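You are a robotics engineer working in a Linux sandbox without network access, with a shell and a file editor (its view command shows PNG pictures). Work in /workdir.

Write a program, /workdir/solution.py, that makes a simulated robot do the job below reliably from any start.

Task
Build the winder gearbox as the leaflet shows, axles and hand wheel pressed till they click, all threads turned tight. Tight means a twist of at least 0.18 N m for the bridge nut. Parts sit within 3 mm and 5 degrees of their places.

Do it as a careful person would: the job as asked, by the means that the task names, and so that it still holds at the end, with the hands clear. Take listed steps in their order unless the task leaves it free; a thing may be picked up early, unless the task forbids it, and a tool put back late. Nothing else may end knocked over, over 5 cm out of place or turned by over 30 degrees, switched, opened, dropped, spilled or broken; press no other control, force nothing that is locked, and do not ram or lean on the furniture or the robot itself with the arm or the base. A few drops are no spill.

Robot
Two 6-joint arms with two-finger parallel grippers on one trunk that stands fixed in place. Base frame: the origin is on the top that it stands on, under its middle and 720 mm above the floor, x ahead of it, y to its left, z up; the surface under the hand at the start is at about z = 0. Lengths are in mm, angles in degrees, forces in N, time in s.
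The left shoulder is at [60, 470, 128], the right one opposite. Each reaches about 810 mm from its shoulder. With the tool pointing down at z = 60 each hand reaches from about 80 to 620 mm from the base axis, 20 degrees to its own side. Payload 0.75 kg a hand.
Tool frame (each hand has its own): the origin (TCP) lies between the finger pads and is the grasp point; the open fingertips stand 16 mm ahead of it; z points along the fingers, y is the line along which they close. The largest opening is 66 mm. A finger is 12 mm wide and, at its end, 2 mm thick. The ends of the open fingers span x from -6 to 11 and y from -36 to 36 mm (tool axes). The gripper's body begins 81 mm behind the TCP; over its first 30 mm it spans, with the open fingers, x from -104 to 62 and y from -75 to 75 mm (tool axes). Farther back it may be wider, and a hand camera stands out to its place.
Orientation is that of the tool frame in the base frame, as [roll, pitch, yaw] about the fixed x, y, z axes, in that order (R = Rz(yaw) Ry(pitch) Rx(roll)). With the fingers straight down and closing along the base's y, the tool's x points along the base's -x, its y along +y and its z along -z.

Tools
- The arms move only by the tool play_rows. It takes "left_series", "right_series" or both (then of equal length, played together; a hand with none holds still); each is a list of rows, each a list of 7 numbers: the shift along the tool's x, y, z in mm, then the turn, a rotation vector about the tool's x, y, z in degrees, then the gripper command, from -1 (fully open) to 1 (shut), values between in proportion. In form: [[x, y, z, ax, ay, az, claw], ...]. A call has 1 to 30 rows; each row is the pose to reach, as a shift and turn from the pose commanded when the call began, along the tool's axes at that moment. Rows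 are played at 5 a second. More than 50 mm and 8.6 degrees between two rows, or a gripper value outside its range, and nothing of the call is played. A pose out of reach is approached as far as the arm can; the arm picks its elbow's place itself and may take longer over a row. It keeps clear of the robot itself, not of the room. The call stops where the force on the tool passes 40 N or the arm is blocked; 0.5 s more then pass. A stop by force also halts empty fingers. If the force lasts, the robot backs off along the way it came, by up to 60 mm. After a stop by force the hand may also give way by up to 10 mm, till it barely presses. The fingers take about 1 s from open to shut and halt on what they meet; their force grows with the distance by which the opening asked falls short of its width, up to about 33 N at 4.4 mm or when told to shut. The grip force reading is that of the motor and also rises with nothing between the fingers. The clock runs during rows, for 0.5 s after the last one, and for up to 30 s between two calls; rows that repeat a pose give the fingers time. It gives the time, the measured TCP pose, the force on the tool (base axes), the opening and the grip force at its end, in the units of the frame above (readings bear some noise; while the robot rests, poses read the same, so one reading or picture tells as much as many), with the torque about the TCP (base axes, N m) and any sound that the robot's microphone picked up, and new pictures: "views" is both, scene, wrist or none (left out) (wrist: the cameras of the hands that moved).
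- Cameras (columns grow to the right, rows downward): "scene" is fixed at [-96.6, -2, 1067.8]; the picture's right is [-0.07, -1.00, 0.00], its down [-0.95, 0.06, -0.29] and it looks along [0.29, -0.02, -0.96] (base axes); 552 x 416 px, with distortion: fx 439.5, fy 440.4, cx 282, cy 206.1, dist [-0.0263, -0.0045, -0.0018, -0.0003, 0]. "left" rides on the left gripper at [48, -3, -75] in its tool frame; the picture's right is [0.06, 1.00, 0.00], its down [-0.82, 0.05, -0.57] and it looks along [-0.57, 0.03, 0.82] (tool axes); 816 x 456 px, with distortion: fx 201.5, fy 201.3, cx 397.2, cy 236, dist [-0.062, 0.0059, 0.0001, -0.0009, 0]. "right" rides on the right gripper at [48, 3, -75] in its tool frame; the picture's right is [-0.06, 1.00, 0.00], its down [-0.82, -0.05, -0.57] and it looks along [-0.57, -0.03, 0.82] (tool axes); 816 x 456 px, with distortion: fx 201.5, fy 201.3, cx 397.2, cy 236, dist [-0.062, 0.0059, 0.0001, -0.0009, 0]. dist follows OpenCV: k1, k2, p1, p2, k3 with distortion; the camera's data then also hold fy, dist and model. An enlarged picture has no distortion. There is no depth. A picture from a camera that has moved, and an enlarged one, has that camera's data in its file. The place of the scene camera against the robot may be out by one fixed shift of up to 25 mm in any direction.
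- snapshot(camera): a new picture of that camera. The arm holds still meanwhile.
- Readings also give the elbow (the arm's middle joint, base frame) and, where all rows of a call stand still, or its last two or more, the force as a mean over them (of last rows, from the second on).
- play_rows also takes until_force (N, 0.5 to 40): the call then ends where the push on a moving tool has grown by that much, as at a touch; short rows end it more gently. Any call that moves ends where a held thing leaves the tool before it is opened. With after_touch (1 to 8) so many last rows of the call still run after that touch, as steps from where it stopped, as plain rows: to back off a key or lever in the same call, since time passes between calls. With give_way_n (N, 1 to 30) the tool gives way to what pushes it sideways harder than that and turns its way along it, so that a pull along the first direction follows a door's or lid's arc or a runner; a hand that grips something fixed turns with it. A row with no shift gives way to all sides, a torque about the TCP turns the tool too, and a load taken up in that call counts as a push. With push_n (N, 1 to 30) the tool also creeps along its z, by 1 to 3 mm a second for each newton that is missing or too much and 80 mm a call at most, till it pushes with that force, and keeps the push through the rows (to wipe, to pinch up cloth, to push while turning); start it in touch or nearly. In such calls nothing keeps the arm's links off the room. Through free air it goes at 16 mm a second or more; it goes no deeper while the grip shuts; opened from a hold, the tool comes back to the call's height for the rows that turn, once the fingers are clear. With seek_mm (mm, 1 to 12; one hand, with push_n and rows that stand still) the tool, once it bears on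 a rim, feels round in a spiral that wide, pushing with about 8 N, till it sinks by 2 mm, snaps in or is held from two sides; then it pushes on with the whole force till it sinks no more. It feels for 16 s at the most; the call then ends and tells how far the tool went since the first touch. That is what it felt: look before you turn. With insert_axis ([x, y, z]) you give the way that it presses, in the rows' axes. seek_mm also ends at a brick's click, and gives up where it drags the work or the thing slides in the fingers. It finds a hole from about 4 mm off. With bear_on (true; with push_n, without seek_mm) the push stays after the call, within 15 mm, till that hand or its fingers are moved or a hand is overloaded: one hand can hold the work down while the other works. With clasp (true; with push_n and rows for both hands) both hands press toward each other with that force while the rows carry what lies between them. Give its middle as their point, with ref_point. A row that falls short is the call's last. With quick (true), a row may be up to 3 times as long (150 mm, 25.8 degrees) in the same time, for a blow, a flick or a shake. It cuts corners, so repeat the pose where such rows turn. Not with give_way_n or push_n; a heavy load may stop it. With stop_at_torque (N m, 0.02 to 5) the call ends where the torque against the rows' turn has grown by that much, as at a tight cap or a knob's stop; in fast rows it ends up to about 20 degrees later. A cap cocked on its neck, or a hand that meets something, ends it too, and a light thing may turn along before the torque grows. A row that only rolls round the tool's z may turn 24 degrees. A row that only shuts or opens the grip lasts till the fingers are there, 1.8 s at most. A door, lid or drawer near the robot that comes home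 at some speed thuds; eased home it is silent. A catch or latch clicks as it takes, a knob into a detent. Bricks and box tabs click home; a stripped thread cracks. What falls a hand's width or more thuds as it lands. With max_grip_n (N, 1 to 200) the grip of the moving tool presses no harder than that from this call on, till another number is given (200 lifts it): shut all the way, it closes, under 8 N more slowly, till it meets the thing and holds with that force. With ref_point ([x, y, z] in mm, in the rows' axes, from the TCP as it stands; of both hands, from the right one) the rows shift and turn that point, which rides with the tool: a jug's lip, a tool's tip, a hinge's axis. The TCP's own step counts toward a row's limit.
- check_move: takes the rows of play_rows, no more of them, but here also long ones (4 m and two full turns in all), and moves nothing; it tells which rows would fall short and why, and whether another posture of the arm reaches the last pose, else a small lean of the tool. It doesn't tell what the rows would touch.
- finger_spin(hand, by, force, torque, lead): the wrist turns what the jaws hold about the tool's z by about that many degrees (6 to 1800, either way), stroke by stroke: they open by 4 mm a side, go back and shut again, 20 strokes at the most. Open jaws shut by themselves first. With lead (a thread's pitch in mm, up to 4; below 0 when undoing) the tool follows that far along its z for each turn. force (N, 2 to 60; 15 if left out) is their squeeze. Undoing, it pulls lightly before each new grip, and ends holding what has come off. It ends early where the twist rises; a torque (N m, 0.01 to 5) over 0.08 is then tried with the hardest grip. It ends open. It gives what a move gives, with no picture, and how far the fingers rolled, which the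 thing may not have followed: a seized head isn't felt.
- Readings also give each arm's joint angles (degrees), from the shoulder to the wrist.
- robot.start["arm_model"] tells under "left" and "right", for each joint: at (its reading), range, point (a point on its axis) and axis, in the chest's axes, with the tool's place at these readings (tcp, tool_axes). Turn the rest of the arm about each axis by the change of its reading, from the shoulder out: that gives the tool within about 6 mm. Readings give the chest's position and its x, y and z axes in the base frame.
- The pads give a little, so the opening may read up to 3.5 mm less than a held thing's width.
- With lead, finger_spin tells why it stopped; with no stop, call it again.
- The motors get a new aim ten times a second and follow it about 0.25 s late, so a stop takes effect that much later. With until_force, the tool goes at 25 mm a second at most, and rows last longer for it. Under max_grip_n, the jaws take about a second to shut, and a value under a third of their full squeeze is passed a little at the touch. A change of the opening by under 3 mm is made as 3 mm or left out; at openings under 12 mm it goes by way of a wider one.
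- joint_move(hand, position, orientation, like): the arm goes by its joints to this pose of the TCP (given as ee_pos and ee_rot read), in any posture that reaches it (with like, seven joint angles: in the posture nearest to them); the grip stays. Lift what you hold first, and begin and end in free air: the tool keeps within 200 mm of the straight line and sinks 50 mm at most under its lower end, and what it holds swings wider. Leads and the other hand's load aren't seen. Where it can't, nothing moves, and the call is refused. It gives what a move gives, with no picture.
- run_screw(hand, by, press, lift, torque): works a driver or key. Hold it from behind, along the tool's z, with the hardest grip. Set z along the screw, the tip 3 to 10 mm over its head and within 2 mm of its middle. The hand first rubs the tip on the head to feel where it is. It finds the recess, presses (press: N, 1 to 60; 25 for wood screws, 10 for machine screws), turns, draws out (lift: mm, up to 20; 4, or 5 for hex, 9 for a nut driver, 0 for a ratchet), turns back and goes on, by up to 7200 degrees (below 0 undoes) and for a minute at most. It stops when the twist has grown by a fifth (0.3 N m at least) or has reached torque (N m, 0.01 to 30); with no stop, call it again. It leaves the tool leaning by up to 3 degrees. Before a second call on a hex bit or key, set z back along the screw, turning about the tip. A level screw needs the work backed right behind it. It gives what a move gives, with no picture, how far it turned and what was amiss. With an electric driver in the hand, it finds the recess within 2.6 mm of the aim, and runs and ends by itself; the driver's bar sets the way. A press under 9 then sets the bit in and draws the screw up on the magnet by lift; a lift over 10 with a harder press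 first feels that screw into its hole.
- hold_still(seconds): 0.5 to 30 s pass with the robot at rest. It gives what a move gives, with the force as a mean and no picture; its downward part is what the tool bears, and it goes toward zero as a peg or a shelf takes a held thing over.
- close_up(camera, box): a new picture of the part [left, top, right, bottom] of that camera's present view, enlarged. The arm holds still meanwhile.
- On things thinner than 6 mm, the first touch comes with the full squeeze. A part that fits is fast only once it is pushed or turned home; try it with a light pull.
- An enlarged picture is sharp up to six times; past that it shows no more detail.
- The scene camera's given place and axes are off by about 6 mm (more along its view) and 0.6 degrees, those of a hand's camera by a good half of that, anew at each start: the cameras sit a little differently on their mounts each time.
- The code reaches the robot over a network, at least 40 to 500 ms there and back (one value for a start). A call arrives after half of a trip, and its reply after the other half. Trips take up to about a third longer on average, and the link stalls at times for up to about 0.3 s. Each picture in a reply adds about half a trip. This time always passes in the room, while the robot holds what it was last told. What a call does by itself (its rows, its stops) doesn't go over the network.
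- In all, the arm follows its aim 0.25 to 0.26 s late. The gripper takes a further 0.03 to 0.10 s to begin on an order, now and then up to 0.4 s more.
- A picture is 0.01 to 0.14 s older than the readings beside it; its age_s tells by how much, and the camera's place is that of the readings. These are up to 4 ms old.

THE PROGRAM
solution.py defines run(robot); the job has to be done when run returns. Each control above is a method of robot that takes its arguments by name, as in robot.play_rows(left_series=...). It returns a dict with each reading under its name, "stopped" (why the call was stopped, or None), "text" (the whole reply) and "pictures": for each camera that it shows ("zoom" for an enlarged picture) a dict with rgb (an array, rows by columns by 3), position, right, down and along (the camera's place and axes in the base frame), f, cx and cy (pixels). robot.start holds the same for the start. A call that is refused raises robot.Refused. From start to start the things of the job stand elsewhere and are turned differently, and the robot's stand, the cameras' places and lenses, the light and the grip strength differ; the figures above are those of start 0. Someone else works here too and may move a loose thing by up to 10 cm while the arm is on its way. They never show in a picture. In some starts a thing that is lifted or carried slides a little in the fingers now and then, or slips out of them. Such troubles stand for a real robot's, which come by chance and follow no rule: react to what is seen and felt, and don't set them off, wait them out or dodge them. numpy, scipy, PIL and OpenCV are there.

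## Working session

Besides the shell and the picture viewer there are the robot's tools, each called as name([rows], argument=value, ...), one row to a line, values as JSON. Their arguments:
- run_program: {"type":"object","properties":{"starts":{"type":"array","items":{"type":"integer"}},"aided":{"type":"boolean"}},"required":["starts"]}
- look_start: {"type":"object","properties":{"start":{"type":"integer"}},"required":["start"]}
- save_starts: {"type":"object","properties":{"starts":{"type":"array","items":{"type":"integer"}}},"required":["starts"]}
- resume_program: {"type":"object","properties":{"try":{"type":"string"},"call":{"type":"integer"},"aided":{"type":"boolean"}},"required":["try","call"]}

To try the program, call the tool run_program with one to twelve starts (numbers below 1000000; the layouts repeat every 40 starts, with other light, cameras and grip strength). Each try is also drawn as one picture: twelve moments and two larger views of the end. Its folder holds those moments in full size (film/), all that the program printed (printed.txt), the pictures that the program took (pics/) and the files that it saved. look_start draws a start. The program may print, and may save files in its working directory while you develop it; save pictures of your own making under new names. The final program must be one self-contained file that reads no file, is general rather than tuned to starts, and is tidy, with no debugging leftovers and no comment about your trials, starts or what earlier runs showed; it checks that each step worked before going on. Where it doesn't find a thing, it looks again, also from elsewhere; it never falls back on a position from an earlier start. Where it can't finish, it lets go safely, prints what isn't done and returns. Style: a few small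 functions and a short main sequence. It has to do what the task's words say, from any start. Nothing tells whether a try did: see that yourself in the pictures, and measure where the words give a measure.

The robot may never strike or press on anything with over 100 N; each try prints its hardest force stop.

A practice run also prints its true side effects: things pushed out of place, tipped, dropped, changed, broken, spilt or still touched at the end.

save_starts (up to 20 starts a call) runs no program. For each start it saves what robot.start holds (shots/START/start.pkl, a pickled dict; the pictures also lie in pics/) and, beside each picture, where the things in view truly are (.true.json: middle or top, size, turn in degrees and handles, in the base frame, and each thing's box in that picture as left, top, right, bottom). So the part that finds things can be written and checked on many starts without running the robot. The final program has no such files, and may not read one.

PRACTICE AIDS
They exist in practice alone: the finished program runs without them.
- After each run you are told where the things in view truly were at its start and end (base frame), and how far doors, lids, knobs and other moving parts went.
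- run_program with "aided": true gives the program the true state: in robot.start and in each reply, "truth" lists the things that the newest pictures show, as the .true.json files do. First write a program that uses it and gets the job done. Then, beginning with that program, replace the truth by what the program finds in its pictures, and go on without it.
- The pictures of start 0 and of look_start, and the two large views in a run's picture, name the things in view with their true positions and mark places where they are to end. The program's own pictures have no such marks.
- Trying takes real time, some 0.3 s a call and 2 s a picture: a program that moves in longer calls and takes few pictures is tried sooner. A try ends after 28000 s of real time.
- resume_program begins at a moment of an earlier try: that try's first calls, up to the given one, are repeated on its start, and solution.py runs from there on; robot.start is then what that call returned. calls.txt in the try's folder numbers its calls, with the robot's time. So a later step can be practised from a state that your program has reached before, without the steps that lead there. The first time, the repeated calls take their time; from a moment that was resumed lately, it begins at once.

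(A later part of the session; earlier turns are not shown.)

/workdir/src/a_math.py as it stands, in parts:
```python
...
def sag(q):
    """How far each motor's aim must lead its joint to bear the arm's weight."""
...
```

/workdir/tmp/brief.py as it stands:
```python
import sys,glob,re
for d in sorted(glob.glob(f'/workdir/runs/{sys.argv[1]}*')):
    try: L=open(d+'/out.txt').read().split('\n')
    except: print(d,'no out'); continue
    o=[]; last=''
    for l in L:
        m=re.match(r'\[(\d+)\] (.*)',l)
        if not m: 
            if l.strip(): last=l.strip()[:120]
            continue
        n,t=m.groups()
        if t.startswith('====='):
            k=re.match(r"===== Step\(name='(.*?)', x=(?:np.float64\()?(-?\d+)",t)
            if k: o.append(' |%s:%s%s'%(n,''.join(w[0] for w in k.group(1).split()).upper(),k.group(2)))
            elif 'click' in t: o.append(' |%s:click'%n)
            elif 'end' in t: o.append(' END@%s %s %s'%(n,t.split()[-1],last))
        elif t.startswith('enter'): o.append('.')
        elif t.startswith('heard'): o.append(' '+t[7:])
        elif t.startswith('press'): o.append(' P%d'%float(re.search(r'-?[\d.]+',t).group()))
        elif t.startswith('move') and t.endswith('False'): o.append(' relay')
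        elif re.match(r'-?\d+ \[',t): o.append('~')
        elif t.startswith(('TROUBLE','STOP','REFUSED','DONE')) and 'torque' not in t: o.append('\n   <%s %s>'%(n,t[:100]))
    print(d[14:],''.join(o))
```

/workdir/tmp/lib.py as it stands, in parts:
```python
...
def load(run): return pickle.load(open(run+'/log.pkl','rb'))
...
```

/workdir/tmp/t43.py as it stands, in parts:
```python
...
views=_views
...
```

run_program(starts=[1,3,4,5,7,9,10,11], aided=true)

```text
start 1: the program ran to its end; ended at 2078 s after 975 calls; force stops 0; side effects: none; picture: runs/052_start1/film.png
truly, at the start (base frame, mm): gearbox bed middle [309.0, -28.0, 39.0], turned -91.0 degrees; short spacer middle [239.0, 295.0, 4.0], turned 74.0 degrees; medium spacer middle [159.0, 180.0, 9.0], turned -149.0 degrees; long spacer middle [214.0, 97.0, 13.0], turned 132.0 degrees; input gear middle [205.0, -313.0, 34.0], turned 73.0 degrees; double gear middle [277.0, -288.0, 9.0], turned -77.0 degrees; double gear middle [282.0, -402.0, 9.0], turned 165.0 degrees; double gear middle [137.0, -142.0, 9.0], turned -129.0 degrees; output gear middle [377.0, -245.0, 10.0], turned -63.0 degrees; pillar middle [230.0, -23.0, 24.0], turned -66.0 degrees; pillar middle [400.0, 410.0, 24.0], turned -168.0 degrees; gearbox bridge middle [400.0, -10.0, 15.0], turned -90.0 degrees; gear axle middle [350.0, 314.0, 38.0], turned -72.0 degrees; gear axle middle [362.0, 278.0, 38.0], turned -72.0 degrees; gear axle middle [373.0, 242.0, 38.0], turned -72.0 degrees; gear axle middle [385.0, 206.0, 38.0], turned -72.0 degrees
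truly, at the end (base frame, mm): gearbox bed middle [307.0, -23.0, 39.0], turned -91.0 degrees; short spacer middle [307.0, -23.0, 20.0], turned 53.0 degrees; medium spacer middle [306.0, -59.0, 25.0], turned -132.0 degrees; long spacer middle [306.0, -96.0, 29.0], turned 138.0 degrees; input gear middle [307.0, 50.0, 50.0], turned 89.0 degrees; double gear middle [306.0, -59.0, 42.0], turned -58.0 degrees; double gear middle [307.0, 14.0, 25.0], turned -120.0 degrees; double gear middle [307.0, -23.0, 33.0], turned -122.0 degrees; output gear middle [306.0, -95.0, 53.0], turned -63.0 degrees; pillar middle [308.0, 92.0, 40.0], turned -55.0 degrees; pillar middle [305.0, -138.0, 40.0], turned -79.0 degrees; gearbox bridge middle [307.0, -23.0, 67.0], turned -91.0 degrees; gear axle middle [306.0, -96.0, 38.0], turned -77.0 degrees; gear axle middle [306.0, -59.0, 38.0], turned -101.0 degrees; gear axle middle [307.0, 13.0, 38.0], turned -76.0 degrees; gear axle middle [307.0, 50.0, 38.0], turned -23.0 degrees
Not done: clicking every axle and the hand wheel home

start 3: the program ran to its end; ended at 1793 s after 933 calls; force stops 0; side effects: none; picture: runs/052_start3/film.png
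truly, at the start (base frame, mm): gearbox bed middle [180.0, -137.0, 39.0], turned 144.0 degrees; short spacer middle [314.0, 312.0, 4.0], turned -148.0 degrees; medium spacer middle [193.0, 166.0, 9.0], turned -38.0 degrees; long spacer middle [233.0, 15.0, 13.0], turned -120.0 degrees; input gear middle [354.0, -472.0, 34.0], turned -33.0 degrees; double gear middle [368.0, -315.0, 9.0], turned 83.0 degrees; double gear middle [200.0, -486.0, 9.0], turned -140.0 degrees; double gear middle [149.0, -316.0, 9.0], turned -169.0 degrees; output gear middle [371.0, -402.0, 10.0], turned -91.0 degrees; pillar middle [318.0, 351.0, 24.0], turned 94.0 degrees; pillar middle [189.0, 99.0, 24.0], turned 99.0 degrees; gearbox bridge middle [374.0, -105.0, 15.0], turned -100.0 degrees; gear axle middle [374.0, 219.0, 38.0], turned -84.0 degrees; gear axle middle [378.0, 181.0, 38.0], turned -84.0 degrees; gear axle middle [382.0, 143.0, 38.0], turned -84.0 degrees; gear axle middle [385.0, 105.0, 38.0], turned -84.0 degrees
truly, at the end (base frame, mm): gearbox bed middle [159.0, -138.0, 39.0], turned 150.0 degrees; short spacer middle [159.0, -138.0, 20.0], turned -81.0 degrees; medium spacer middle [128.0, -120.0, 25.0], turned 12.0 degrees; long spacer middle [96.0, -102.0, 29.0], turned 155.0 degrees; input gear middle [222.0, -174.0, 50.0], turned 85.0 degrees; double gear middle [191.0, -156.0, 25.0], turned 137.0 degrees; double gear middle [128.0, -120.0, 42.0], turned -18.0 degrees; double gear middle [160.0, -138.0, 33.0], turned -174.0 degrees; output gear middle [96.0, -101.0, 53.0], turned -52.0 degrees; pillar middle [61.0, -80.0, 40.0], turned 87.0 degrees; pillar middle [258.0, -196.0, 40.0], turned 32.0 degrees; gearbox bridge middle [160.0, -138.0, 67.0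], turned 150.0 degrees; gear axle middle [191.0, -156.0, 38.0], turned -54.0 degrees; gear axle middle [159.0, -138.0, 38.0], turned -109.0 degrees; gear axle middle [128.0, -120.0, 38.0], turned -125.0 degrees; gear axle middle [97.0, -101.0, 38.0], turned -163.0 degrees
Taking the nut afresh: stopped in row 28 (left hand): the held thing left the tool; the commanded pose is now the measured one
Setback: the bed is not where it was
Not done: clicking every axle and the hand wheel home, turning both nuts tight

start 4: the program ran to its end; ended at 1374 s after 740 calls; force stops 0; side effects: none; picture: runs/052_start4/film.png
truly, at the start (base frame, mm): gearbox bed middle [264.0, -7.0, 39.0], turned 86.0 degrees; short spacer middle [219.0, 390.0, 4.0], turned 126.0 degrees; medium spacer middle [195.0, 299.0, 9.0], turned -91.0 degrees; long spacer middle [253.0, 303.0, 13.0], turned -175.0 degrees; input gear middle [340.0, -343.0, 34.0], turned 23.0 degrees; double gear middle [332.0, -265.0, 9.0], turned 64.0 degrees; double gear middle [240.0, -228.0, 9.0], turned -109.0 degrees; double gear middle [127.0, -81.0, 9.0], turned -150.0 degrees; output gear middle [236.0, -463.0, 10.0], turned 57.0 degrees; pillar middle [156.0, 328.0, 24.0], turned -70.0 degrees; pillar middle [134.0, 223.0, 24.0], turned 111.0 degrees; gearbox bridge middle [350.0, 40.0, 15.0], turned -90.0 degrees; gear axle middle [355.0, 391.0, 38.0], turned -90.0 degrees; gear axle middle [355.0, 353.0, 38.0], turned -90.0 degrees; gear axle middle [355.0, 315.0, 38.0], turned -90.0 degrees; gear axle middle [355.0, 277.0, 38.0], turned -90.0 degrees
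truly, at the end (base frame, mm): gearbox bed middle [264.0, -7.0, 39.0], turned 85.0 degrees; short spacer middle [264.0, -6.0, 20.0], turned -8.0 degrees; medium spacer middle [266.0, 30.0, 25.0], turned -96.0 degrees; long spacer middle [269.0, 66.0, 29.0], turned 153.0 degrees; input gear middle [258.0, -79.0, 50.0], turned -101.0 degrees; double gear middle [266.0, 30.0, 42.0], turned 34.0 degrees; double gear middle [264.0, -6.0, 33.0], turned -82.0 degrees; double gear middle [261.0, -43.0, 25.0], turned -151.0 degrees; output gear middle [269.0, 66.0, 53.0], turned 126.0 degrees; pillar middle [270.0, 158.0, 7.0], turned 168.0 degrees; pillar middle [255.0, -121.0, 40.0], turned 88.0 degrees; gearbox bridge middle [350.0, 40.0, 15.0], turned -90.0 degrees; gear axle middle [258.0, -79.0, 38.0], turned -120.0 degrees; gear axle middle [269.0, 66.0, 38.0], turned -27.0 degrees; gear axle middle [266.0, 30.0, 38.0], turned 90.0 degrees; gear axle middle [264.0, -7.0, 38.0], turned 95.0 degrees
Setback: the medium spacer is not where it was
Setback: the pillar is not on its seat
Setback: the pillar is not to be seen
Setback: the pillar is not to be seen
Setback: the pillar is not to be seen
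Setback: the pillar is not to be seen
Setback: the pillar is not to be seen
Not done: fitting the pillar, fitting the bridge, fitting the nut, fitting the nut, fitting the hand wheel

start 5: the program ran to its end; ended at 1692 s after 904 calls; force stops 0; side effects: none; picture: runs/052_start5/film.png
truly, at the start (base frame, mm): gearbox bed middle [277.0, 22.0, 39.0], turned -103.0 degrees; short spacer middle [372.0, 398.0, 4.0], turned 58.0 degrees; medium spacer middle [289.0, 392.0, 9.0], turned -62.0 degrees; long spacer middle [310.0, 258.0, 13.0], turned -161.0 degrees; input gear middle [253.0, -177.0, 34.0], turned 6.0 degrees; double gear middle [355.0, -214.0, 9.0], turned -35.0 degrees; double gear middle [182.0, -398.0, 9.0], turned 114.0 degrees; double gear middle [335.0, -438.0, 9.0], turned 144.0 degrees; output gear middle [374.0, -327.0, 10.0], turned -57.0 degrees; pillar middle [257.0, 298.0, 24.0], turned -141.0 degrees; pillar middle [164.0, 362.0, 24.0], turned -23.0 degrees; gearbox bridge middle [389.0, 11.0, 15.0], turned -93.0 degrees; gear axle middle [397.0, 348.0, 38.0], turned -88.0 degrees; gear axle middle [399.0, 310.0, 38.0], turned -88.0 degrees; gear axle middle [400.0, 272.0, 38.0], turned -88.0 degrees; gear axle middle [402.0, 234.0, 38.0], turned -88.0 degrees
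truly, at the end (base frame, mm): gearbox bed middle [278.0, 25.0, 39.0], turned -102.0 degrees; short spacer middle [278.0, 25.0, 20.0], turned 18.0 degrees; medium spacer middle [270.0, -10.0, 25.0], turned -151.0 degrees; long spacer middle [262.0, -46.0, 29.0], turned 154.0 degrees; input gear middle [294.0, 96.0, 50.0], turned 31.0 degrees; double gear middle [286.0, 60.0, 25.0], turned 9.0 degrees; double gear middle [270.0, -11.0, 42.0], turned -2.0 degrees; double gear middle [278.0, 25.0, 33.0], turned -158.0 degrees; output gear middle [262.0, -46.0, 53.0], turned -61.0 degrees; pillar middle [244.0, -135.0, 7.0], turned 168.0 degrees; pillar middle [303.0, 137.0, 40.0], turned -53.0 degrees; gearbox bridge middle [389.0, 11.0, 15.0], turned -93.0 degrees; gear axle middle [262.0, -46.0, 38.0], turned -117.0 degrees; gear axle middle [286.0, 61.0, 38.0], turned 77.0 degrees; gear axle middle [278.0, 25.0, 38.0], turned 70.0 degrees; gear axle middle [270.0, -10.0, 38.0], turned 79.0 degrees
Setback: the pillar is not on its seat
Setback: the pillar is not to be seen
Setback: the pillar is not where it was
Setback: the pillar is not where it was
Setback: the pillar is not where it was
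Setback: the pillar is not to be seen
Setback: the pillar is not where it was
Not done: fitting the pillar, fitting the bridge, fitting the nut, fitting the nut, fitting the hand wheel, clicking every axle and the hand wheel home

start 7: the program ran to its end; ended at 1427 s after 763 calls; force stops 0; side effects: none; picture: runs/052_start7/film.png
truly, at the start (base frame, mm): gearbox bed middle [312.0, -100.0, 39.0], turned -96.0 degrees; short spacer middle [185.0, 21.0, 4.0], turned 139.0 degrees; medium spacer middle [119.0, -95.0, 9.0], turned -4.0 degrees; long spacer middle [233.0, -70.0, 13.0], turned 125.0 degrees; input gear middle [253.0, -291.0, 34.0], turned 61.0 degrees; double gear middle [351.0, -373.0, 9.0], turned -53.0 degrees; double gear middle [163.0, -314.0, 9.0], turned -68.0 degrees; double gear middle [193.0, -406.0, 9.0], turned 10.0 degrees; output gear middle [109.0, -174.0, 10.0], turned -35.0 degrees; pillar middle [296.0, 338.0, 24.0], turned 126.0 degrees; pillar middle [238.0, 10.0, 24.0], turned -55.0 degrees; gearbox bridge middle [403.0, -128.0, 15.0], turned -88.0 degrees; gear axle middle [399.0, 258.0, 38.0], turned -98.0 degrees; gear axle middle [394.0, 220.0, 38.0], turned -98.0 degrees; gear axle middle [389.0, 183.0, 38.0], turned -98.0 degrees; gear axle middle [383.0, 145.0, 38.0], turned -98.0 degrees
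truly, at the end (base frame, mm): gearbox bed middle [312.0, -99.0, 39.0], turned -96.0 degrees; short spacer middle [312.0, -99.0, 20.0], turned 134.0 degrees; medium spacer middle [308.0, -136.0, 25.0], turned 9.0 degrees; long spacer middle [304.0, -172.0, 29.0], turned 140.0 degrees; input gear middle [319.0, -27.0, 50.0], turned 79.0 degrees; double gear middle [312.0, -99.0, 33.0], turned -37.0 degrees; double gear middle [316.0, -63.0, 25.0], turned -33.0 degrees; double gear middle [308.0, -136.0, 42.0], turned 40.0 degrees; output gear middle [304.0, -172.0, 53.0], turned -44.0 degrees; pillar middle [324.0, 15.0, 40.0], turned 80.0 degrees; pillar middle [277.0, -261.0, 7.0], turned -9.0 degrees; gearbox bridge middle [403.0, -128.0, 15.0], turned -88.0 degrees; gear axle middle [312.0, -99.0, 38.0], turned -111.0 degrees; gear axle middle [315.0, -63.0, 38.0], turned -108.0 degrees; gear axle middle [319.0, -27.0, 38.0], turned -116.0 degrees; gear axle middle [308.0, -135.0, 38.0], turned -111.0 degrees
Setback: the pillar is not on its seat
Setback: the fingers missed the pillar
Setback: the pillar is not where it was
Setback: the pillar is not where it was
Setback: the pillar is not where it was
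Setback: the pillar is not where it was
Setback: the pillar is not where it was
Not done: fitting the pillar, fitting the bridge, fitting the nut, fitting the nut, fitting the hand wheel

start 9: the program ran to its end; ended at 1349 s after 652 calls; force stops 0; side effects: none; picture: runs/052_start9/film.png
truly, at the start (base frame, mm): gearbox bed middle [244.0, 49.0, 39.0], turned -87.0 degrees; short spacer middle [154.0, 235.0, 4.0], turned -29.0 degrees; medium spacer middle [118.0, 199.0, 9.0], turned 96.0 degrees; long spacer middle [108.0, 163.0, 13.0], turned -16.0 degrees; input gear middle [244.0, -230.0, 34.0], turned -96.0 degrees; double gear middle [141.0, -13.0, 9.0], turned -69.0 degrees; double gear middle [227.0, -442.0, 9.0], turned -15.0 degrees; double gear middle [197.0, -156.0, 9.0], turned -130.0 degrees; output gear middle [268.0, -315.0, 10.0], turned 120.0 degrees; pillar middle [261.0, 245.0, 24.0], turned -131.0 degrees; pillar middle [155.0, 176.0, 24.0], turned 125.0 degrees; gearbox bridge middle [343.0, -59.0, 15.0], turned -95.0 degrees; gear axle middle [333.0, 374.0, 38.0], turned -90.0 degrees; gear axle middle [333.0, 336.0, 38.0], turned -90.0 degrees; gear axle middle [333.0, 298.0, 38.0], turned -90.0 degrees; gear axle middle [333.0, 260.0, 38.0], turned -90.0 degrees
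truly, at the end (base frame, mm): gearbox bed middle [243.0, 49.0, 39.0], turned -87.0 degrees; short spacer middle [244.0, 49.0, 20.0], turned -45.0 degrees; medium spacer middle [246.0, 13.0, 25.0], turned 87.0 degrees; long spacer middle [247.0, -23.0, 29.0], turned -19.0 degrees; input gear middle [240.0, 122.0, 50.0], turned -38.0 degrees; double gear middle [242.0, 86.0, 25.0], turned -51.0 degrees; double gear middle [243.0, 49.0, 33.0], turned -105.0 degrees; double gear middle [197.0, -148.0, 9.0], turned -164.0 degrees; output gear middle [268.0, -315.0, 10.0], turned 120.0 degrees; pillar middle [261.0, 245.0, 24.0], turned -131.0 degrees; pillar middle [155.0, 176.0, 24.0], turned 125.0 degrees; gearbox bridge middle [343.0, -59.0, 15.0], turned -95.0 degrees; gear axle middle [245.0, 13.0, 38.0], turned -72.0 degrees; gear axle middle [242.0, 85.0, 38.0], turned -73.0 degrees; gear axle middle [240.0, 122.0, 38.0], turned -29.0 degrees; gear axle middle [243.0, 49.0, 38.0], turned -30.0 degrees
Setback: stopped in row 10 (right hand): the held thing left the tool; the commanded pose is now the measured one
Setback: the double gear is not to be seen
Setback: the double gear is not to be seen
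Setback: the double gear is not to be seen
Setback: the double gear is not to be seen
Setback: the double gear is not to be seen
Setback: the double gear is not to be seen
Not done: fitting the double gear, fitting the output gear, fitting the pillar, fitting the pillar, fitting the bridge, fitting the nut, fitting the nut, fitting the hand wheel

start 10: the program ran to its end; ended at 1960 s after 1098 calls; force stops 1, the hardest at 40 N; side effects: none; picture: runs/052_start10/film.png
truly, at the start (base frame, mm): gearbox bed middle [226.0, -46.0, 39.0], turned 56.0 degrees; short spacer middle [280.0, 308.0, 4.0], turned 179.0 degrees; medium spacer middle [288.0, 211.0, 9.0], turned -175.0 degrees; long spacer middle [183.0, 133.0, 13.0], turned -179.0 degrees; input gear middle [223.0, -366.0, 34.0], turned -56.0 degrees; double gear middle [344.0, -289.0, 9.0], turned -37.0 degrees; double gear middle [221.0, -504.0, 9.0], turned 119.0 degrees; double gear middle [349.0, -370.0, 9.0], turned -170.0 degrees; output gear middle [187.0, -246.0, 10.0], turned -129.0 degrees; pillar middle [272.0, 146.0, 24.0], turned 173.0 degrees; pillar middle [257.0, 254.0, 24.0], turned 91.0 degrees; gearbox bridge middle [401.0, -64.0, 15.0], turned -90.0 degrees; gear axle middle [405.0, 350.0, 38.0], turned -89.0 degrees; gear axle middle [405.0, 312.0, 38.0], turned -89.0 degrees; gear axle middle [406.0, 274.0, 38.0], turned -89.0 degrees; gear axle middle [406.0, 236.0, 38.0], turned -89.0 degrees
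truly, at the end (base frame, mm): gearbox bed middle [225.0, -50.0, 39.0], turned 57.0 degrees; short spacer middle [225.0, -49.0, 20.0], turned 109.0 degrees; medium spacer middle [244.0, -19.0, 25.0], turned 109.0 degrees; long spacer middle [264.0, 11.0, 29.0], turned 152.0 degrees; input gear middle [186.0, -111.0, 50.0], turned -12.0 degrees; double gear middle [205.0, -80.0, 25.0], turned -11.0 degrees; double gear middle [244.0, -19.0, 42.0], turned -162.0 degrees; double gear middle [225.0, -50.0, 33.0], turned -134.0 degrees; output gear middle [264.0, 12.0, 53.0], turned -134.0 degrees; pillar middle [287.0, 47.0, 40.0], turned 106.0 degrees; pillar middle [163.0, -147.0, 40.0], turned 56.0 degrees; gearbox bridge middle [225.0, -50.0, 67.0], turned 57.0 degrees; gear axle middle [186.0, -111.0, 38.0], turned -117.0 degrees; gear axle middle [205.0, -80.0, 38.0], turned -120.0 degrees; gear axle middle [225.0, -50.0, 38.0], turned 92.0 degrees; bridge nut middle [287.0, 47.0, 77.0], turned -105.0 degrees
Setback: the bridge does not go down
Setback: the bridge does not go down
Setback: stopped in row 2 (right hand): the force on the tool passed its limit at 40 N (the readings are from after the stop); the commanded pose is now the measured one
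Taking the nut afresh: stopped in row 20 (left hand): the held thing left the tool; the commanded pose is now the measured one
Not done: clicking every axle and the hand wheel home

start 11: the program ran to its end; ended at 2117 s after 901 calls; force stops 0; side effects: none; picture: runs/052_start11/film.png
truly, at the start (base frame, mm): gearbox bed middle [259.0, 16.0, 39.0], turned -95.0 degrees; short spacer middle [131.0, 115.0, 4.0], turned 46.0 degrees; medium spacer middle [124.0, 254.0, 9.0], turned -97.0 degrees; long spacer middle [166.0, 318.0, 13.0], turned -7.0 degrees; input gear middle [272.0, -182.0, 34.0], turned 105.0 degrees; double gear middle [193.0, -171.0, 9.0], turned -115.0 degrees; double gear middle [292.0, -497.0, 9.0], turned 39.0 degrees; double gear middle [98.0, -216.0, 9.0], turned -129.0 degrees; output gear middle [368.0, -351.0, 10.0], turned -104.0 degrees; pillar middle [224.0, 257.0, 24.0], turned -29.0 degrees; pillar middle [176.0, 257.0, 24.0], turned 68.0 degrees; gearbox bridge middle [355.0, -43.0, 15.0], turned -97.0 degrees; gear axle middle [348.0, 328.0, 38.0], turned -71.0 degrees; gear axle middle [360.0, 292.0, 38.0], turned -71.0 degrees; gear axle middle [373.0, 256.0, 38.0], turned -71.0 degrees; gear axle middle [385.0, 220.0, 38.0], turned -71.0 degrees
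truly, at the end (base frame, mm): gearbox bed middle [259.0, 14.0, 39.0], turned -95.0 degrees; long spacer middle [253.0, -58.0, 29.0], turned -39.0 degrees; input gear middle [265.0, 87.0, 50.0], turned 116.0 degrees; double gear middle [262.0, 50.0, 25.0], turned -95.0 degrees; double gear middle [256.0, -22.0, 42.0], turned 101.0 degrees; double gear middle [259.0, 14.0, 33.0], turned -125.0 degrees; output gear middle [253.0, -58.0, 53.0], turned -132.0 degrees; pillar middle [249.0, -100.0, 40.0], turned -44.0 degrees; pillar middle [269.0, 128.0, 40.0], turned 61.0 degrees; gearbox bridge middle [259.0, 15.0, 67.0], turned -95.0 degrees; gear axle middle [253.0, -59.0, 38.0], turned -87.0 degrees; gear axle middle [256.0, -22.0, 38.0], turned -78.0 degrees; gear axle middle [259.0, 14.0, 38.0], turned 26.0 degrees; gear axle middle [262.0, 50.0, 38.0], turned 18.0 degrees; gear axle middle [265.0, 87.0, 38.0], turned 77.0 degrees; bridge nut middle [249.0, -101.0, 77.0], turned -28.0 degrees
Setback: the double gear is not where it was
Not done: clicking every axle and the hand wheel home
```

```bash
cd /workdir && python3 tmp/brief.py 052 | cut -c1-900
```

```text
052_start1  |79:A72 relay.. snap |122:A36. snap |148:A0.. snap |188:A-36.. snap |225:A-72.. snap |270:SS0..~~~~ |307:MS36 relay pop. |344:click P36 snap |357:LS72. pop. |389:click P72 snap |399:IG-72. |418:DG-36 pop. |444:click P-36 snap |455:DG0. |477:DG36 pop.~ |499:click P36 snap |512:OG72 pop. |531:click P72 snap |543:P-115. |562:P115 relay. |606:B0. |625:N-115. |690:N115 relay. |770:HW-72 relay |811:click P-72 pop snap P-72 P-36 pop snap P-36 pop P-36 snap pop P-36 snap P0 P36 pop P36 snap P72
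   <971 TROUBLE loose>
   <975 TROUBLE undone ['clicking every axle and the hand wheel home']> END@975 2078.10 
052_start10  |70:A-72. snap |95:A-36. |124:click P-36 snap |137:A0. snap |163:A36. snap |187:A72. snap |215:SS0 pop. |237:click P0 snap |256:MS36 pop. |280:click P36 snap |295:LS72. |314:IG-72.. |346:DG-36. pop |376:click P-36 snap |386:DG0 pop. |406:click P0 snap |419:DG36 pop. |443:click P36 snap |462:OG72. |489:P-115 relay. |529:P115. |550:B0. pop~~~~
   <572 TROUBLE the bridge does not go down> |585:click..~~~~
   <605 TROUBLE the bridge does not go down> |618:click. |636:click P0
   <652 STOP stopped in row 2 (right hand): the force on the tool passed its limit at 40 N (the readings are>
   <652 TROUBLE stopped in row 2 (right hand): the force on the tool passed its limit at 40 N (the readings > |678:click P0 P-36 pop P-36 P36 pop P36 snap P72
   <790 TROUBLE loose> |790:click P0 P-36 P36 P72
   <862 TROUBLE loose> |862:N-115 relay. |975:N115.
   <1044 STOP stopped in row 20 (left hand): the held thing left the tool; the commanded pose is now the meas> |1060:HW-72 |1082:click P-72 snap
   <1098 TROUBLE undone ['clicking every axle and the hand wheel home']> END@1098 1959.50 
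052_start11  |67:A72.. snap |106:A36. snap |138:A0. snap |171:A-36. snap |194:A-72. snap |217:SS0. |237:MS36 pop. |255:click P36 snap |267:LS72 pop. |294:click P72 snap |305:IG-72 relay. |341:DG-36 pop. |364:click P-36 snap |376:DG0
   <381 TROUBLE the double gear is not where it was> |406:DG0. |431:DG36. pop |454:click P36 snap |469:OG72 pop. |495:click P72 snap |507:P-115. |526:P115 relay. |568:B0. |586:N-115. |657:N115 relay. |738:HW-72 relay |779:click P-72 snap pop P-72 P-36 P0 P36 P72
   <897 TROUBLE loose>
   <901 TROUBLE undone ['clicking every axle and the hand wheel home']> END@901 2117.10 
052_start3  |81:A-72. snap |111:A-36 relay.. snap |153:A0. snap |181:A36. snap |209:A72. snap |240:SS0 relay pop. |275:click P0 snap |291:MS36 relay. |327:LS72 pop. |345:click P72 snap |366:IG-72. |386:DG-36 pop. snap |405:DG0 pop. |423:click P0 snap |434:DG36. |456:OG72 pop. |480:click P72 snap |492:P-115 relay. |528:P115.. |567:B0. |591:N-115 relay. |680:N115.
   <740 STOP stopped in row 28 (left hand): the held thing left the tool; the commanded pose is now the meas>
   <753 TROUBLE the bed is not where it was> |777:HW-72 |798:click P-72 pop snap P-72 P-36 P0 pop P0 snap P36 P72 pop P72 snap
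   <929 TROUBLE loose>
   <933 TROUBLE undone ['clicking every axle and the hand wheel home', 'turning both nuts tight']> END@933 1792.50 
052_start4  |67:A-72. snap |93:A-36. snap |127:A0. snap |156:A36. snap |176:A72. snap |199:SS0 pop. |221:click P0 P0 snap |252:MS36
   <257 TROUBLE the medium spacer is not where it was> |294:MS36. |314:LS72 pop. |340:click P72 snap |358:IG-72. |386:DG-36 pop. |407:click P-36 snap |417:DG0 pop. |435:click P0 snap |446:DG36. |464:OG72 relay pop. |499:click P72 snap |510:P-115 relay. |545:P115.....
   <615 TROUBLE the pillar is not on its seat> |639:P115
   <639 TROUBLE the pillar is not to be seen> |663:P115
   <663 TROUBLE the pillar is not to be seen> |687:P115
   <687 TROUBLE the pillar is not to be seen> |711:P115
   <711 TROUBLE the pillar is not to be seen> |735:P115
   <735 TROUBLE the pillar is not to be seen>
   <740 TROUBLE undone ['fitting the pillar', 'fitting the bridge']> END@740 1373.60 
052_start5  |67:A72. snap |94:A36. snap |117:A0. snap |143:A-36. snap |165:A-72.. snap |207:SS0 pop. |231:click P0 snap |246:MS36 pop. |272:click P36 snap |292:LS72 pop. |315:click P72 snap |330:IG-72 relay. |366:DG-36. pop~ |395:click P-36 P0 pop P0 snap P36 P72 pop snap P72 pop P72 snap
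   <520 TROUBLE loose> |520:DG0 pop. |540:click P0 snap |552:DG36 pop. pop~~ |576:click P36 snap P72 P0 snap pop P0 snap |636:OG72 pop. |656:click P72 snap |668:P-115. |690:P115 relay..
   <741 TROUBLE the pillar is not on its seat> |766:P115
   <766 TROUBLE the pillar is not to be seen> |790:P115 relay
   <793 TROUBLE the pillar is not where it was> |817:P115 relay
   <820 TROUBLE the pillar is not where it was> |844:P115 relay
   <847 TROUBLE the pillar is not where it was> |871:P115
   <871 TROUBLE the pillar is not to be seen> |895:P115 relay
   <898 TROUBLE the pillar is not where it was>
   <904 TROUBLE undone ['fitting the pillar', 'fitting the bridge']> END@904 1692.40 
052_start7  |78:A72 relay.. snap |120:A36 relay.. snap |168:A0. snap |195:A-36.. snap |227:A-72. snap |253:SS0 pop. |274:click P0 snap |287:MS36. pop |306:click P36 snap |315:LS72 pop. |334:click P72 snap |344:IG-72. |363:DG-36. pop |382:click P-36 snap |396:DG0 pop. |422:click P0 snap |434:DG36 pop. |452:click P36 snap |466:OG72 pop. |490:click P72 snap |500:P-115. |527:P115....
   <590 TROUBLE the pillar is not on its seat> |615:P115 relay
   <622 TROUBLE the fingers missed the pillar> |646:P115 relay
   <649 TROUBLE the pillar is not where it was> |673:P115 relay
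   <676 TROUBLE the pillar is not where it was> |700:P115 relay
   <703 TROUBLE the pillar is not where it was> |727:P115 relay
   <730 TROUBLE the pillar is not where it was> |754:P115 relay
   <757 TROUBLE the pillar is not where it was>
   <763 TROUBLE undone ['fitting the pillar', 'fitting the bridge']> END@763 1426.80 
052_start9  |68:A72... snap |116:A36. snap |140:A0. snap |166:A-36.. snap |205:A-72. snap |229:SS0. pop. |264:click P0 snap |278:MS36. pop snap pop. |306:click P36 snap |319:LS72 pop. |339:click P72 snap |351:IG-72 relay. |387:DG-36 pop. |405:click P-36 snap |418:DG0
   <428 STOP stopped in row 10 (right hand): the held thing left the tool; the commanded pose is now the mea>
   <428 TROUBLE stopped in row 10 (right hand): the held thing left the tool; the commanded pose is now the > |458:DG0 pop. |481:click P0 snap |500:DG36
   <500 TROUBLE the double gear is not to be seen> |528:DG36
   <528 TROUBLE the double gear is not to be seen> |557:DG36
   <557 TROUBLE the double gear is not to be seen> |588:DG36
   <588 TROUBLE the double gear is not to be seen> |617:DG36
   <617 TROUBLE the double gear is not to be seen> |646:DG36
   <646 TROUBLE the double gear is not to be seen>
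   <652 TROUBLE undone ['fitting the double gear', 'fitting the output gear']> END@652 1349.30 
```

```bash
cd /workdir && for r in 1:811:835 3:798:822 11:779:803 10:1082:1098; do IFS=: read s a b <<< "$r"; echo "--- $s"; awk -v a=$a -v b=$b -F'[][]' '$2>=a && $2<=b' runs/052_start$s/out.txt | grep -v "  fit\|  bed\|leaning" | cut -c1-150 | awk '/ease/{print; exit} {print}'; done
```

```text
--- 1
[811] seated 0.90
[811] ===== click t 1796.00
[811] press hand wheel -72.70 left 120
[815]   centre [ 0.07 -1.28]
[816]   centre [ 0.26 -1.61]
[817]   centre [ 0.16 -0.28]
[819] heard: pop
[819]   bear 5.21 [ 0.01 -0.14  0.26 -0.01 -0.52 -0.02] [-0.1, 1.0, 9.4] [-0.17, 0.05, -0.07] [ 1.86 -3.56  0.93]
[820]   bear 9.51 [ 0.01 -0.04  0.05 -0.01 -0.31 -0.  ] [2.7, -3.0, 14.0] [0.02, 0.17, -0.04] [ 2.41 -4.34  1.1 ]
[821]   bear 13.00 [ 0.01 -0.05  0.05 -0.11 -0.19 -0.28] [-1.2, 0.3, 16.3] [0.08, 0.13, 0.04] [ 2.4  -4.91  1.25]
[822] heard: snap
[822]   bear 16.51 [-0.03 -0.04  0.25  0.   -0.21 -0.14] [2.1, -2.4, 20.2] [0.08, 0.12, 0.03] [ 1.99 -4.71  0.25]
[822] click True 16.51 [2.1, -2.4, 20.2] [ 1.99 -4.71  0.25]
[822] pushed [-1.08 -0.68  0.09]
[823]   ease [-0.   -1.06  0.54 -0.12 -0.46 -0.21] [3.1, -5.0, -2.7] [ 1.5  -4.85  6.78]
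--- 3
[798] seated 0.79
[798] ===== click t 1601.30
[798] press hand wheel -72.70 right 240
[802]   centre [ 0.84 -0.01]
[803]   centre [ 0.45 -1.1 ]
[804]   centre [ 0.23 -0.08]
[806]   bear 5.18 [-0.01  0.14  0.09  0.22 -0.22 -0.02] [-0.5, -1.5, 4.9] [-0.18, 0.03, -0.09] [0.98 5.29 1.04]
[807]   bear 7.96 [ 0.01  0.02 -0.01 -0.   -0.02  0.01] [-1.7, -5.1, 8.9] [-0.03, 0.02, 0.08] [0.98 5.39 0.94]
[808] heard: pop
[808]   bear 12.25 [ 0.01  0.01  0.02  0.12 -0.12 -0.05] [-1.5, -4.1, 13.6] [-0.03, 0.06, -0.01] [0.77 5.93 0.83]
[809]   bear 16.72 [ 0.    0.07 -0.07 -0.    0.1   0.  ] [-2.1, -5.7, 17.3] [-0.2, 0.05, -0.01] [0.75 5.9  0.74]
[810]   bear 20.43 [-0.01  0.01  0.   -0.01  0.08  0.1 ] [-2.3, -2.9, 21.1] [-0.19, 0.01, -0.01] [0.64 5.58 0.65]
[811] heard: snap
[811]   bear 24.87 [-0.09  0.14  0.04  0.11  0.03 -0.04] [-1.5, -2.3, 23.8] [-0.15, -0.06, -0.07] [ 0.57  5.14 -0.34]
[811] click True 24.87 [-1.5, -2.3, 23.8] [ 0.57  5.14 -0.34]
[811] pushed [-0.7   2.1   0.59]
[812]   ease [ 0.02 -1.24  0.01  0.35 -0.16 -0.04] [1.7, 5.5, -1.5] [0.08 6.95 7.05]
--- 11
[779] seated 0.92
[779] ===== click t 1890.60
[779] press hand wheel -72.70 left 120
[783]   centre [0.97 0.11]
[784]   centre [1.95 0.52]
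[785]   centre [-0.31 -0.51]
[787]   bear 4.83 [-0.05  0.17 -0.05 -0.    0.17  0.06] [-0.5, 3.0, 5.0] [-0.01, 0.03, -0.02] [ 0.72 -3.04  1.01]
[788]   bear 6.57 [-0.01 -0.01  0.01  0.   -0.   -0.01] [0.0, -0.2, 9.2] [-0.05, -0.06, 0.01] [ 0.61 -3.04  1.01]
[789]   bear 10.15 [-0.04  0.01 -0.01  0.   -0.    0.16] [-0.3, 1.5, 11.7] [-0.02, -0.02, 0.06] [ 0.42 -3.24  1.01]
[790]   bear 13.56 [-0.01  0.02 -0.01  0.   -0.01 -0.01] [-1.0, 2.0, 16.1] [-0.1, 0.07, 0.07] [ 0.42 -3.33  0.91]
[791]   bear 16.83 [-0.01 -0.    0.02  0.   -0.02 -0.01] [-0.4, 1.8, 18.3] [0.09, 0.04, 0.11] [ 0.32 -3.33  0.81]
[792] heard: snap
[792]   bear 20.35 [ 0.05  0.12  0.01 -0.1  -0.04  0.07] [2.9, -1.3, 23.1] [0.08, 0.1, 0.12] [ 0.3  -3.32 -0.19]
[792] click True 20.35 [2.9, -1.3, 23.1] [ 0.3  -3.32 -0.19]
[792] pushed [ 0.95 -1.34  0.29]
[793] heard: pop
[793]   ease [-0.25 -0.95  0.09  0.1  -0.04  0.02] [4.9, -7.4, -1.4] [-1.   -4.33  6.71]
--- 10
[1082] seated 0.84
[1082] ===== click t 1935.30
[1082] press hand wheel -72.70 right 255
[1086]   centre [0.05 0.33]
[1088]   bear 4.04 [ 0.01  0.05 -0.02 -0.11 -0.03 -0.05] [-2.9, -6.4, 6.3] [-0.02, -0.08, -0.01] [1.77 5.08 1.09]
[1089]   bear 7.54 [ 0.    0.07 -0.07 -0.01  0.11  0.01] [-1.8, -4.3, 8.7] [0.06, 0.04, -0.01] [1.77 5.05 0.99]
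[1090]   bear 10.80 [-0.02  0.    0.    0.01 -0.1  -0.02] [-1.8, 0.1, 14.4] [-0.15, 0.11, 0.01] [1.97 5.38 0.99]
[1091]   bear 14.83 [ 0.02  0.23 -0.27 -0.02  0.35  0.04] [-0.3, 1.1, 18.4] [-0.26, 0.0, -0.07] [1.96 5.5  0.79]
[1092] heard: snap
[1092]   bear 16.26 [-0.    0.12  0.06 -0.   -0.08 -0.  ] [0.2, 1.7, 20.5] [-0.25, 0.0, -0.01] [ 1.95  5.37 -0.32]
[1092] click True 16.26 [0.2, 1.7, 20.5] [ 1.95  5.37 -0.32]
[1092] pushed [-1.68 -0.49  0.54]
[1093]   ease [ 0.02 -1.17  0.16 -0.15 -0.2  -0.03] [1.6, 6.1, -1.6] [2.48 5.79 6.83]
```

```bash
cd /workdir && cat tmp/t58.py; cat tmp/t43.py; python3 -c "import mujoco" 2>&1; python3 tmp/t58.py 052_start1 0 813 823 left; python3 tmp/t58.py 052_start11 0 781 793 left
```

```text
exec(open('/workdir/tmp/off.py').read())
run,base,a,b,nm=sys.argv[1],int(sys.argv[2]),int(sys.argv[3]),int(sys.argv[4]),sys.argv[5]; side=1 if nm=='left' else -1
L=pickle.load(open(f'/workdir/runs/{run}/log.pkl','rb'))
np.set_printoptions(precision=2,formatter={'float':lambda x:'%6.2f'%x})
q0=None
for n in range(a,b+1):
    c,k,r=L[n-base]
    if c!='play_rows': continue
    q=joints_for(ee(r,nm),side); J=np.array(r[nm+'_joint angles'])
    row=np.array(k[nm+'_series'][-1][:6])
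    if q0 is not None:
        cmd=joints_for(tool_at(q0,side)@twist(row),side)-q0
        print(n,len(k[nm+'_series']),'dcmd',cmd,'dq',q-q0,'dJ',(J-J0)[[0,1,3,4,5,6]],'%.1f'%(r['time']-t0))
    q0,J0,t0=q,J,r['time']
print(q0,norm(wrist_of(tool_at(q0,side),side)))
exec(open('/workdir/tmp/off.py').read())
_views=views
for f in ('d_arm','e_cal','f_plan','g_find','h_job'): exec(open(f'/workdir/src/{f}.py').read())
exec(open('/workdir/src/dev.py').read().split('_fit, _look')[0])
views=_views
class R: start={}
def bench_of(v): return restore(Bench(R),v.state)
815 6 dcmd [  0.06   0.51   2.26   0.04  -2.77  -0.60] dq [  0.12   0.23   2.84  -0.08  -3.28   0.03] dJ [ -0.10   0.20   2.80   0.10  -3.30   0.00] 2.2
816 2 dcmd [ -0.44  -1.24   0.60  -0.02  -0.42   0.01] dq [ -0.02   0.03   0.04  -0.00   0.04  -0.22] dJ [  0.00   0.00   0.10   0.00  -0.10   0.20] 1.4
817 2 dcmd [ -0.00   0.00   0.00  -0.00  -0.52   0.00] dq [  0.01   0.05  -0.03  -0.01  -0.32  -0.00] dJ [  0.00   0.00   0.10   0.10  -0.30   0.00] 1.2
818 8 dcmd [ -0.00   1.00   0.06   0.01  -0.03  -0.00] dq [ -0.00   0.05   0.53   0.00  -0.47  -0.23] dJ [  0.00   0.10   0.40  -0.10  -0.40   0.20] 2.5
819 3 dcmd [ -0.00   0.35   0.93  -0.08  -0.45  -0.24] dq [  0.01  -0.14   0.26  -0.01  -0.52  -0.02] dJ [  0.00  -0.10   0.20   0.00  -0.50   0.10] 1.5
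820 3 dcmd [  0.00   0.35   0.32  -0.08  -0.49  -0.02] dq [  0.01  -0.04   0.05  -0.01  -0.31  -0.00] dJ [  0.00  -0.10   0.20   0.00  -0.40   0.00] 1.5
821 3 dcmd [  0.00   0.35   0.27  -0.05  -0.28  -0.01] dq [  0.01  -0.05   0.05  -0.11  -0.19  -0.28] dJ [  0.00   0.00   0.00   0.10  -0.10   0.30] 1.5
822 3 dcmd [  0.00   0.35   0.27  -0.15  -0.16  -0.28] dq [ -0.03  -0.04   0.25   0.00  -0.21  -0.14] dJ [ -0.10   0.00   0.20   0.10  -0.20   0.00] 1.5
823 8 dcmd [ -0.02  -4.20  -0.64   0.23  -0.33  -0.11] dq [ -0.00  -1.06   0.54  -0.12  -0.46  -0.21] dJ [  0.10  -1.10   0.60   0.10  -0.50   0.20] 2.5
[-59.17  28.20  72.15   3.05  79.30   0.67] 522.526982475327
783 6 dcmd [  0.04   0.65   2.07   0.01  -2.70   0.03] dq [  0.04   0.68   2.14   0.03  -2.92  -0.09] dJ [ -0.10   0.80   2.00   0.00  -2.80   0.00] 2.2
784 2 dcmd [ -0.84  -0.54  -0.47   0.37   0.01   0.00] dq [ -0.13   0.01   0.04   0.00  -0.16   0.16] dJ [  0.10   0.00   0.10   0.00  -0.20  -0.10] 1.4
785 2 dcmd [  0.00  -0.00   0.00   0.64   0.24  -0.00] dq [ -0.05  -0.06   0.07   0.73   0.19   0.05] dJ [  0.10  -0.10   0.00  -0.80   0.20   0.00] 1.4
786 8 dcmd [ -0.17   0.98   0.11  -0.01  -0.01   0.01] dq [ -0.20   0.23   0.12   0.21  -0.14  -0.07] dJ [  0.20   0.20   0.10  -0.10  -0.10   0.00] 2.8
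787 3 dcmd [ -0.20   0.36   0.46   0.09  -0.11  -0.07] dq [ -0.05   0.17  -0.05  -0.00   0.17   0.06] dJ [  0.10   0.20   0.00  -0.10   0.10   0.00] 1.7
788 3 dcmd [  0.00   0.35   0.12  -0.06   0.17   0.06] dq [ -0.01  -0.01   0.01   0.00  -0.00  -0.01] dJ [  0.00   0.00   0.10   0.00   0.00   0.00] 1.6
789 3 dcmd [  0.00   0.35   0.25  -0.10   0.02  -0.01] dq [ -0.04   0.01  -0.01   0.00  -0.00   0.16] dJ [  0.00   0.00  -0.10   0.10   0.00  -0.20] 1.6
790 3 dcmd [  0.00   0.35   0.24  -0.11   0.02   0.16] dq [ -0.01   0.02  -0.01   0.00  -0.01  -0.01] dJ [  0.00   0.00   0.00   0.00   0.00   0.00] 1.7
791 3 dcmd [  0.00   0.35   0.23  -0.10   0.01  -0.01] dq [ -0.01  -0.00   0.02   0.00  -0.02  -0.01] dJ [  0.00   0.10   0.00   0.00   0.00   0.00] 1.7
792 3 dcmd [  0.00   0.36   0.24  -0.11   0.00  -0.01] dq [  0.05   0.12   0.01  -0.10  -0.04   0.07] dJ [ -0.10   0.00   0.10   0.10  -0.10  -0.10] 1.6
793 8 dcmd [ -0.12  -4.29  -1.32   0.51  -0.24   0.07] dq [ -0.25  -0.95   0.09   0.10  -0.04   0.02] dJ [  0.30  -0.90   0.10  -0.20   0.00   0.10] 2.5
[-62.51  17.39  88.89   3.34  73.12  -0.48] 472.32259078995037
```

```bash
cd /workdir && cat tmp/off.py; cat > tmp/t90.py <<'EOF'
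exec(open('/workdir/tmp/off.py').read())
import glob
np.set_printoptions(precision=2,formatter={'float':lambda x:'%5.2f'%x})
for d in sorted(glob.glob('/workdir/runs/052*')):
    G=pickle.load(open(d+'/gl.pkl','rb'))
    for side in (1,-1):
        g=[x for x in G if x['side']==side and x['rest']>=1 and abs(x['F'][2])<7]
        lag=np.array([x['c']-x['q']-sag(x['q']) for x in g]); mv=np.array([x['q']-x['q0'] for x in g])
        up=[np.median(lag[mv[:,j]>0.3,j]) if (mv[:,j]>0.3).sum()>2 else np.nan for j in range(6)]
        dn=[np.median(lag[mv[:,j]<-0.3,j]) if (mv[:,j]<-0.3).sum()>2 else np.nan for j in range(6)]
        sd=[np.std(lag[mv[:,j]>0.3,j]) if (mv[:,j]>0.3).sum()>2 else np.nan for j in range(6)]
        up,dn=np.array(up),np.array(dn)
        print(d[-8:],'%2d'%side,len(g),'bias',(up+dn)/2,'fric',(up-dn)/2,'sd',np.array(sd))
EOF
python3 tmp/t90.py 2>&1 | grep -v Warn
```

```text
import sys,pickle,glob,time
for f in ('a_math','b_shapes','c_vision'): exec(open(f'/workdir/src/{f}.py').read())
sys.path.insert(0,'/workdir/tmp'); from tile import tile
np.set_printoptions(suppress=True, linewidth=200, precision=2)
def ee(r,n): return pose(r[n+'_ee_pos'],Rotation.from_euler('xyz',r[n+'_ee_rot'],degrees=True).as_rotvec(degrees=True))
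def setfault(v,fault):
    v.tool=tool_at(v.q+fault[:6],v.side); v.T=v.tool@twist(fault[6:])@MOUNT[v.side]; v.fingers=Thing('fingers',v.tool,shape=Fingers(v.width))
def zooms(run,faults=None):
    L=pickle.load(open(f'/workdir/runs/{run}/log.pkl','rb')); out=[]
    for i,(n,k,r) in enumerate(L):
        if n=='close_up' and k['camera']!='scene':
            nm=k['camera']; side=1 if nm=='left' else -1
            v=View(r['pictures']['zoom'],None,None); v.side=side; v.i=i; v.q=joints_for(ee(last,nm),side); v.width=last[nm+'_gripper_width']; v.truth=r.get('truth')
            setfault(v,faults[side] if faults else np.zeros(12)); out.append(v)
        elif 'left_ee_pos' in r: last=r
    return out
def draw(v,pts,col=(0,0,255),im=None,gamma=.7):
    if im is None: im=(255*((v.rgb[...,::-1]-8)/255)**gamma).astype(np.uint8).copy()
    for u in v.pixels(pts[:,:3]): cv2.circle(im,(int(u[0]*8),int(u[1]*8)),7,col,-1,cv2.LINE_AA,3)
    return im
TRUTH=pickle.load(open('/workdir/tmp/allt.pkl','rb'))
def views(run):
    V=pickle.load(open(f'/workdir/runs/{run}/views.pkl','rb')); F=sorted(glob.glob(f'/workdir/runs/{run}/pics/*zoom*.png'),key=lambda f:int(f.split('/')[-1].split('_')[0]))[-len(V):]; out=[]
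    for d,f in zip(V,F):
        v=View(dict(rgb=cv2.imread(f)[...,::-1],f=d['f'][0],fy=d['f'][1],cx=d['centre'][0],cy=d['centre'][1]),d['T'],Thing('fingers',d['tool'],shape=Fingers(d['width'])))
        v.__dict__.update({k:d[k] for k in ('n','who','side','q','state','truth','tool')}); v.file=f; yield v
2_start1  1 103 bias [ 0.13  0.19 -0.27 -0.05  0.14  0.11] fric [ 0.25  0.61  0.47  0.00  0.08  0.16] sd [ 0.14  0.22  0.40  0.08  0.22  0.19]
2_start1 -1 85 bias [-0.00  0.01  0.05 -0.00  0.05 -0.01] fric [ 0.19  0.65  0.38  0.11  0.00  0.16] sd [ 0.12  0.16  0.26  0.13  0.29  0.15]
_start10  1 82 bias [-0.03  0.14  0.03  0.04  0.01 -0.03] fric [ 0.23  0.63  0.39 -0.03  0.05  0.21] sd [ 0.16  0.25  0.35  0.13  0.25  0.30]
_start10 -1 90 bias [ 0.01  0.12 -0.07 -0.04  0.10  0.01] fric [ 0.23  0.51  0.50  0.06  0.04  0.17] sd [ 0.11  0.23  0.32  0.12  0.24  0.17]
_start11  1 97 bias [-0.00  0.09 -0.04 -0.00 -0.04  0.07] fric [ 0.27  0.67  0.44  0.06  0.01  0.17] sd [ 0.23  0.21  0.36  0.17  0.31  0.22]
_start11 -1 63 bias [-0.00 -0.05  0.04  0.05 -0.04  0.07] fric [ 0.28  0.69  0.45 -0.05 -0.02  0.38] sd [ 0.17  0.17  0.29  0.17  0.28  0.19]
2_start3  1 66 bias [ 0.09 -0.07  0.25 -0.06 -0.11  0.12] fric [ 0.31  0.77  0.22  0.15 -0.01  0.27] sd [ 0.11  0.11  0.27  0.22  0.27  0.17]
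2_start3 -1 101 bias [-0.08  0.15  0.12  0.02 -0.07 -0.06] fric [ 0.28  0.53  0.38 -0.07  0.01  0.17] sd [ 0.09  0.13  0.21  0.06  0.11  0.17]
2_start4  1 83 bias [ 0.01 -0.07  0.11 -0.07 -0.02  0.04] fric [ 0.21  0.66  0.43  0.02  0.06  0.13] sd [ 0.18  0.15  0.24  0.16  0.27  0.24]
2_start4 -1 43 bias [ 0.01 -0.15  0.30   nan -0.15  0.02] fric [ 0.22  0.65  0.35   nan  0.03  0.25] sd [ 0.11  0.21  0.30  0.10  0.17  0.19]
2_start5  1 79 bias [ 0.11  0.13 -0.12 -0.18  0.08  0.08] fric [ 0.21  0.70  0.49  0.10  0.05  0.18] sd [ 0.19  0.20  0.35  0.10  0.22  0.22]
2_start5 -1 58 bias [ 0.02 -0.02  0.03  0.02  0.13 -0.06] fric [ 0.22  0.71  0.41 -0.05  0.03  0.03] sd [ 0.12  0.19  0.31  0.22  0.24  0.30]
2_start7  1 40 bias [-0.07 -0.05  0.26  0.03 -0.20 -0.03] fric [ 0.22  0.76  0.28 -0.03 -0.11  0.09] sd [ 0.10  0.15  0.29  0.02  0.19  0.20]
2_start7 -1 86 bias [ 0.05  0.10  0.20  0.01 -0.18  0.05] fric [ 0.27  0.64  0.29  0.00  0.01  0.30] sd [ 0.09  0.15  0.23  0.15  0.14  0.18]
2_start9  1 78 bias [  nan -0.03  0.15 -0.10 -0.08 -0.08] fric [  nan  0.68  0.45  0.03  0.06  0.29] sd [ 0.10  0.14  0.25  0.24  0.15  0.13]
2_start9 -1 21 bias [  nan  0.12  0.01   nan -0.02 -0.05] fric [  nan  0.52  0.31   nan  0.06  0.15] sd [  nan  0.15  0.26   nan  0.23  0.22]
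```

```bash
cd /workdir && ls runs/052_start11/ | grep "^m[67]" | tr '\n' ' '; cat > tmp/t91.py <<'EOF'
exec(open('/workdir/tmp/t43.py').read())
for v in views(sys.argv[1]):
    if int(sys.argv[2])<=v.n<=int(sys.argv[3]): print(v.n,v.who,v.file.split('/')[-1],v.f)
EOF
python3 tmp/t91.py 052_start11 580 790
```

```text
m657_see_bed.jpg m657_see_seated.jpg m660_locate.jpg m662_locate.jpg m669_held.jpg m669_see_held.jpg m677_locate.jpg m679_locate.jpg m686_held.jpg m686_see_bed.jpg m686_see_held.jpg m738_see_bed.jpg m738_see_seated.jpg m741_locate.jpg m743_locate.jpg m750_held.jpg m750_see_held.jpg m758_locate.jpg m760_locate.jpg m767_held.jpg m767_see_bed.jpg m767_see_held.jpg m769_held.jpg m769_see_bed.jpg m769_see_held.jpg m779_see_bed.jpg m781_see_bed.jpg m796_see_bed.jpg 586 see_seated 643_zoom.png [208.9 208.9]
589 locate 646_zoom.png [837.8 837.8]
591 locate 648_zoom.png [843.3 843.3]
598 line_up 655_zoom.png [448.6 448.6]
657 see_seated 716_zoom.png [468.1 468.1]
660 locate 720_zoom.png [936.2 936.2]
662 locate 722_zoom.png [878.3 878.3]
669 set_down 729_zoom.png [729.5 729.5]
677 locate 737_zoom.png [1004.5 1004.5]
679 locate 739_zoom.png [969.1 969.1]
686 line_up 746_zoom.png [481.5 481.5]
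738 see_seated 800_zoom.png [516.2 516.2]
741 locate 804_zoom.png [642.8 642.8]
743 locate 806_zoom.png [598.9 598.9]
750 set_down 813_zoom.png [502. 502.]
758 locate 821_zoom.png [781.7 781.7]
760 locate 823_zoom.png [693.9 693.9]
767 line_up 830_zoom.png [435.6 435.6]
769 line_up 832_zoom.png [429.6 429.6]
779 see_seated 842_zoom.png [377.5 377.5]
781 press 844_zoom.png [511.8 511.8]
```

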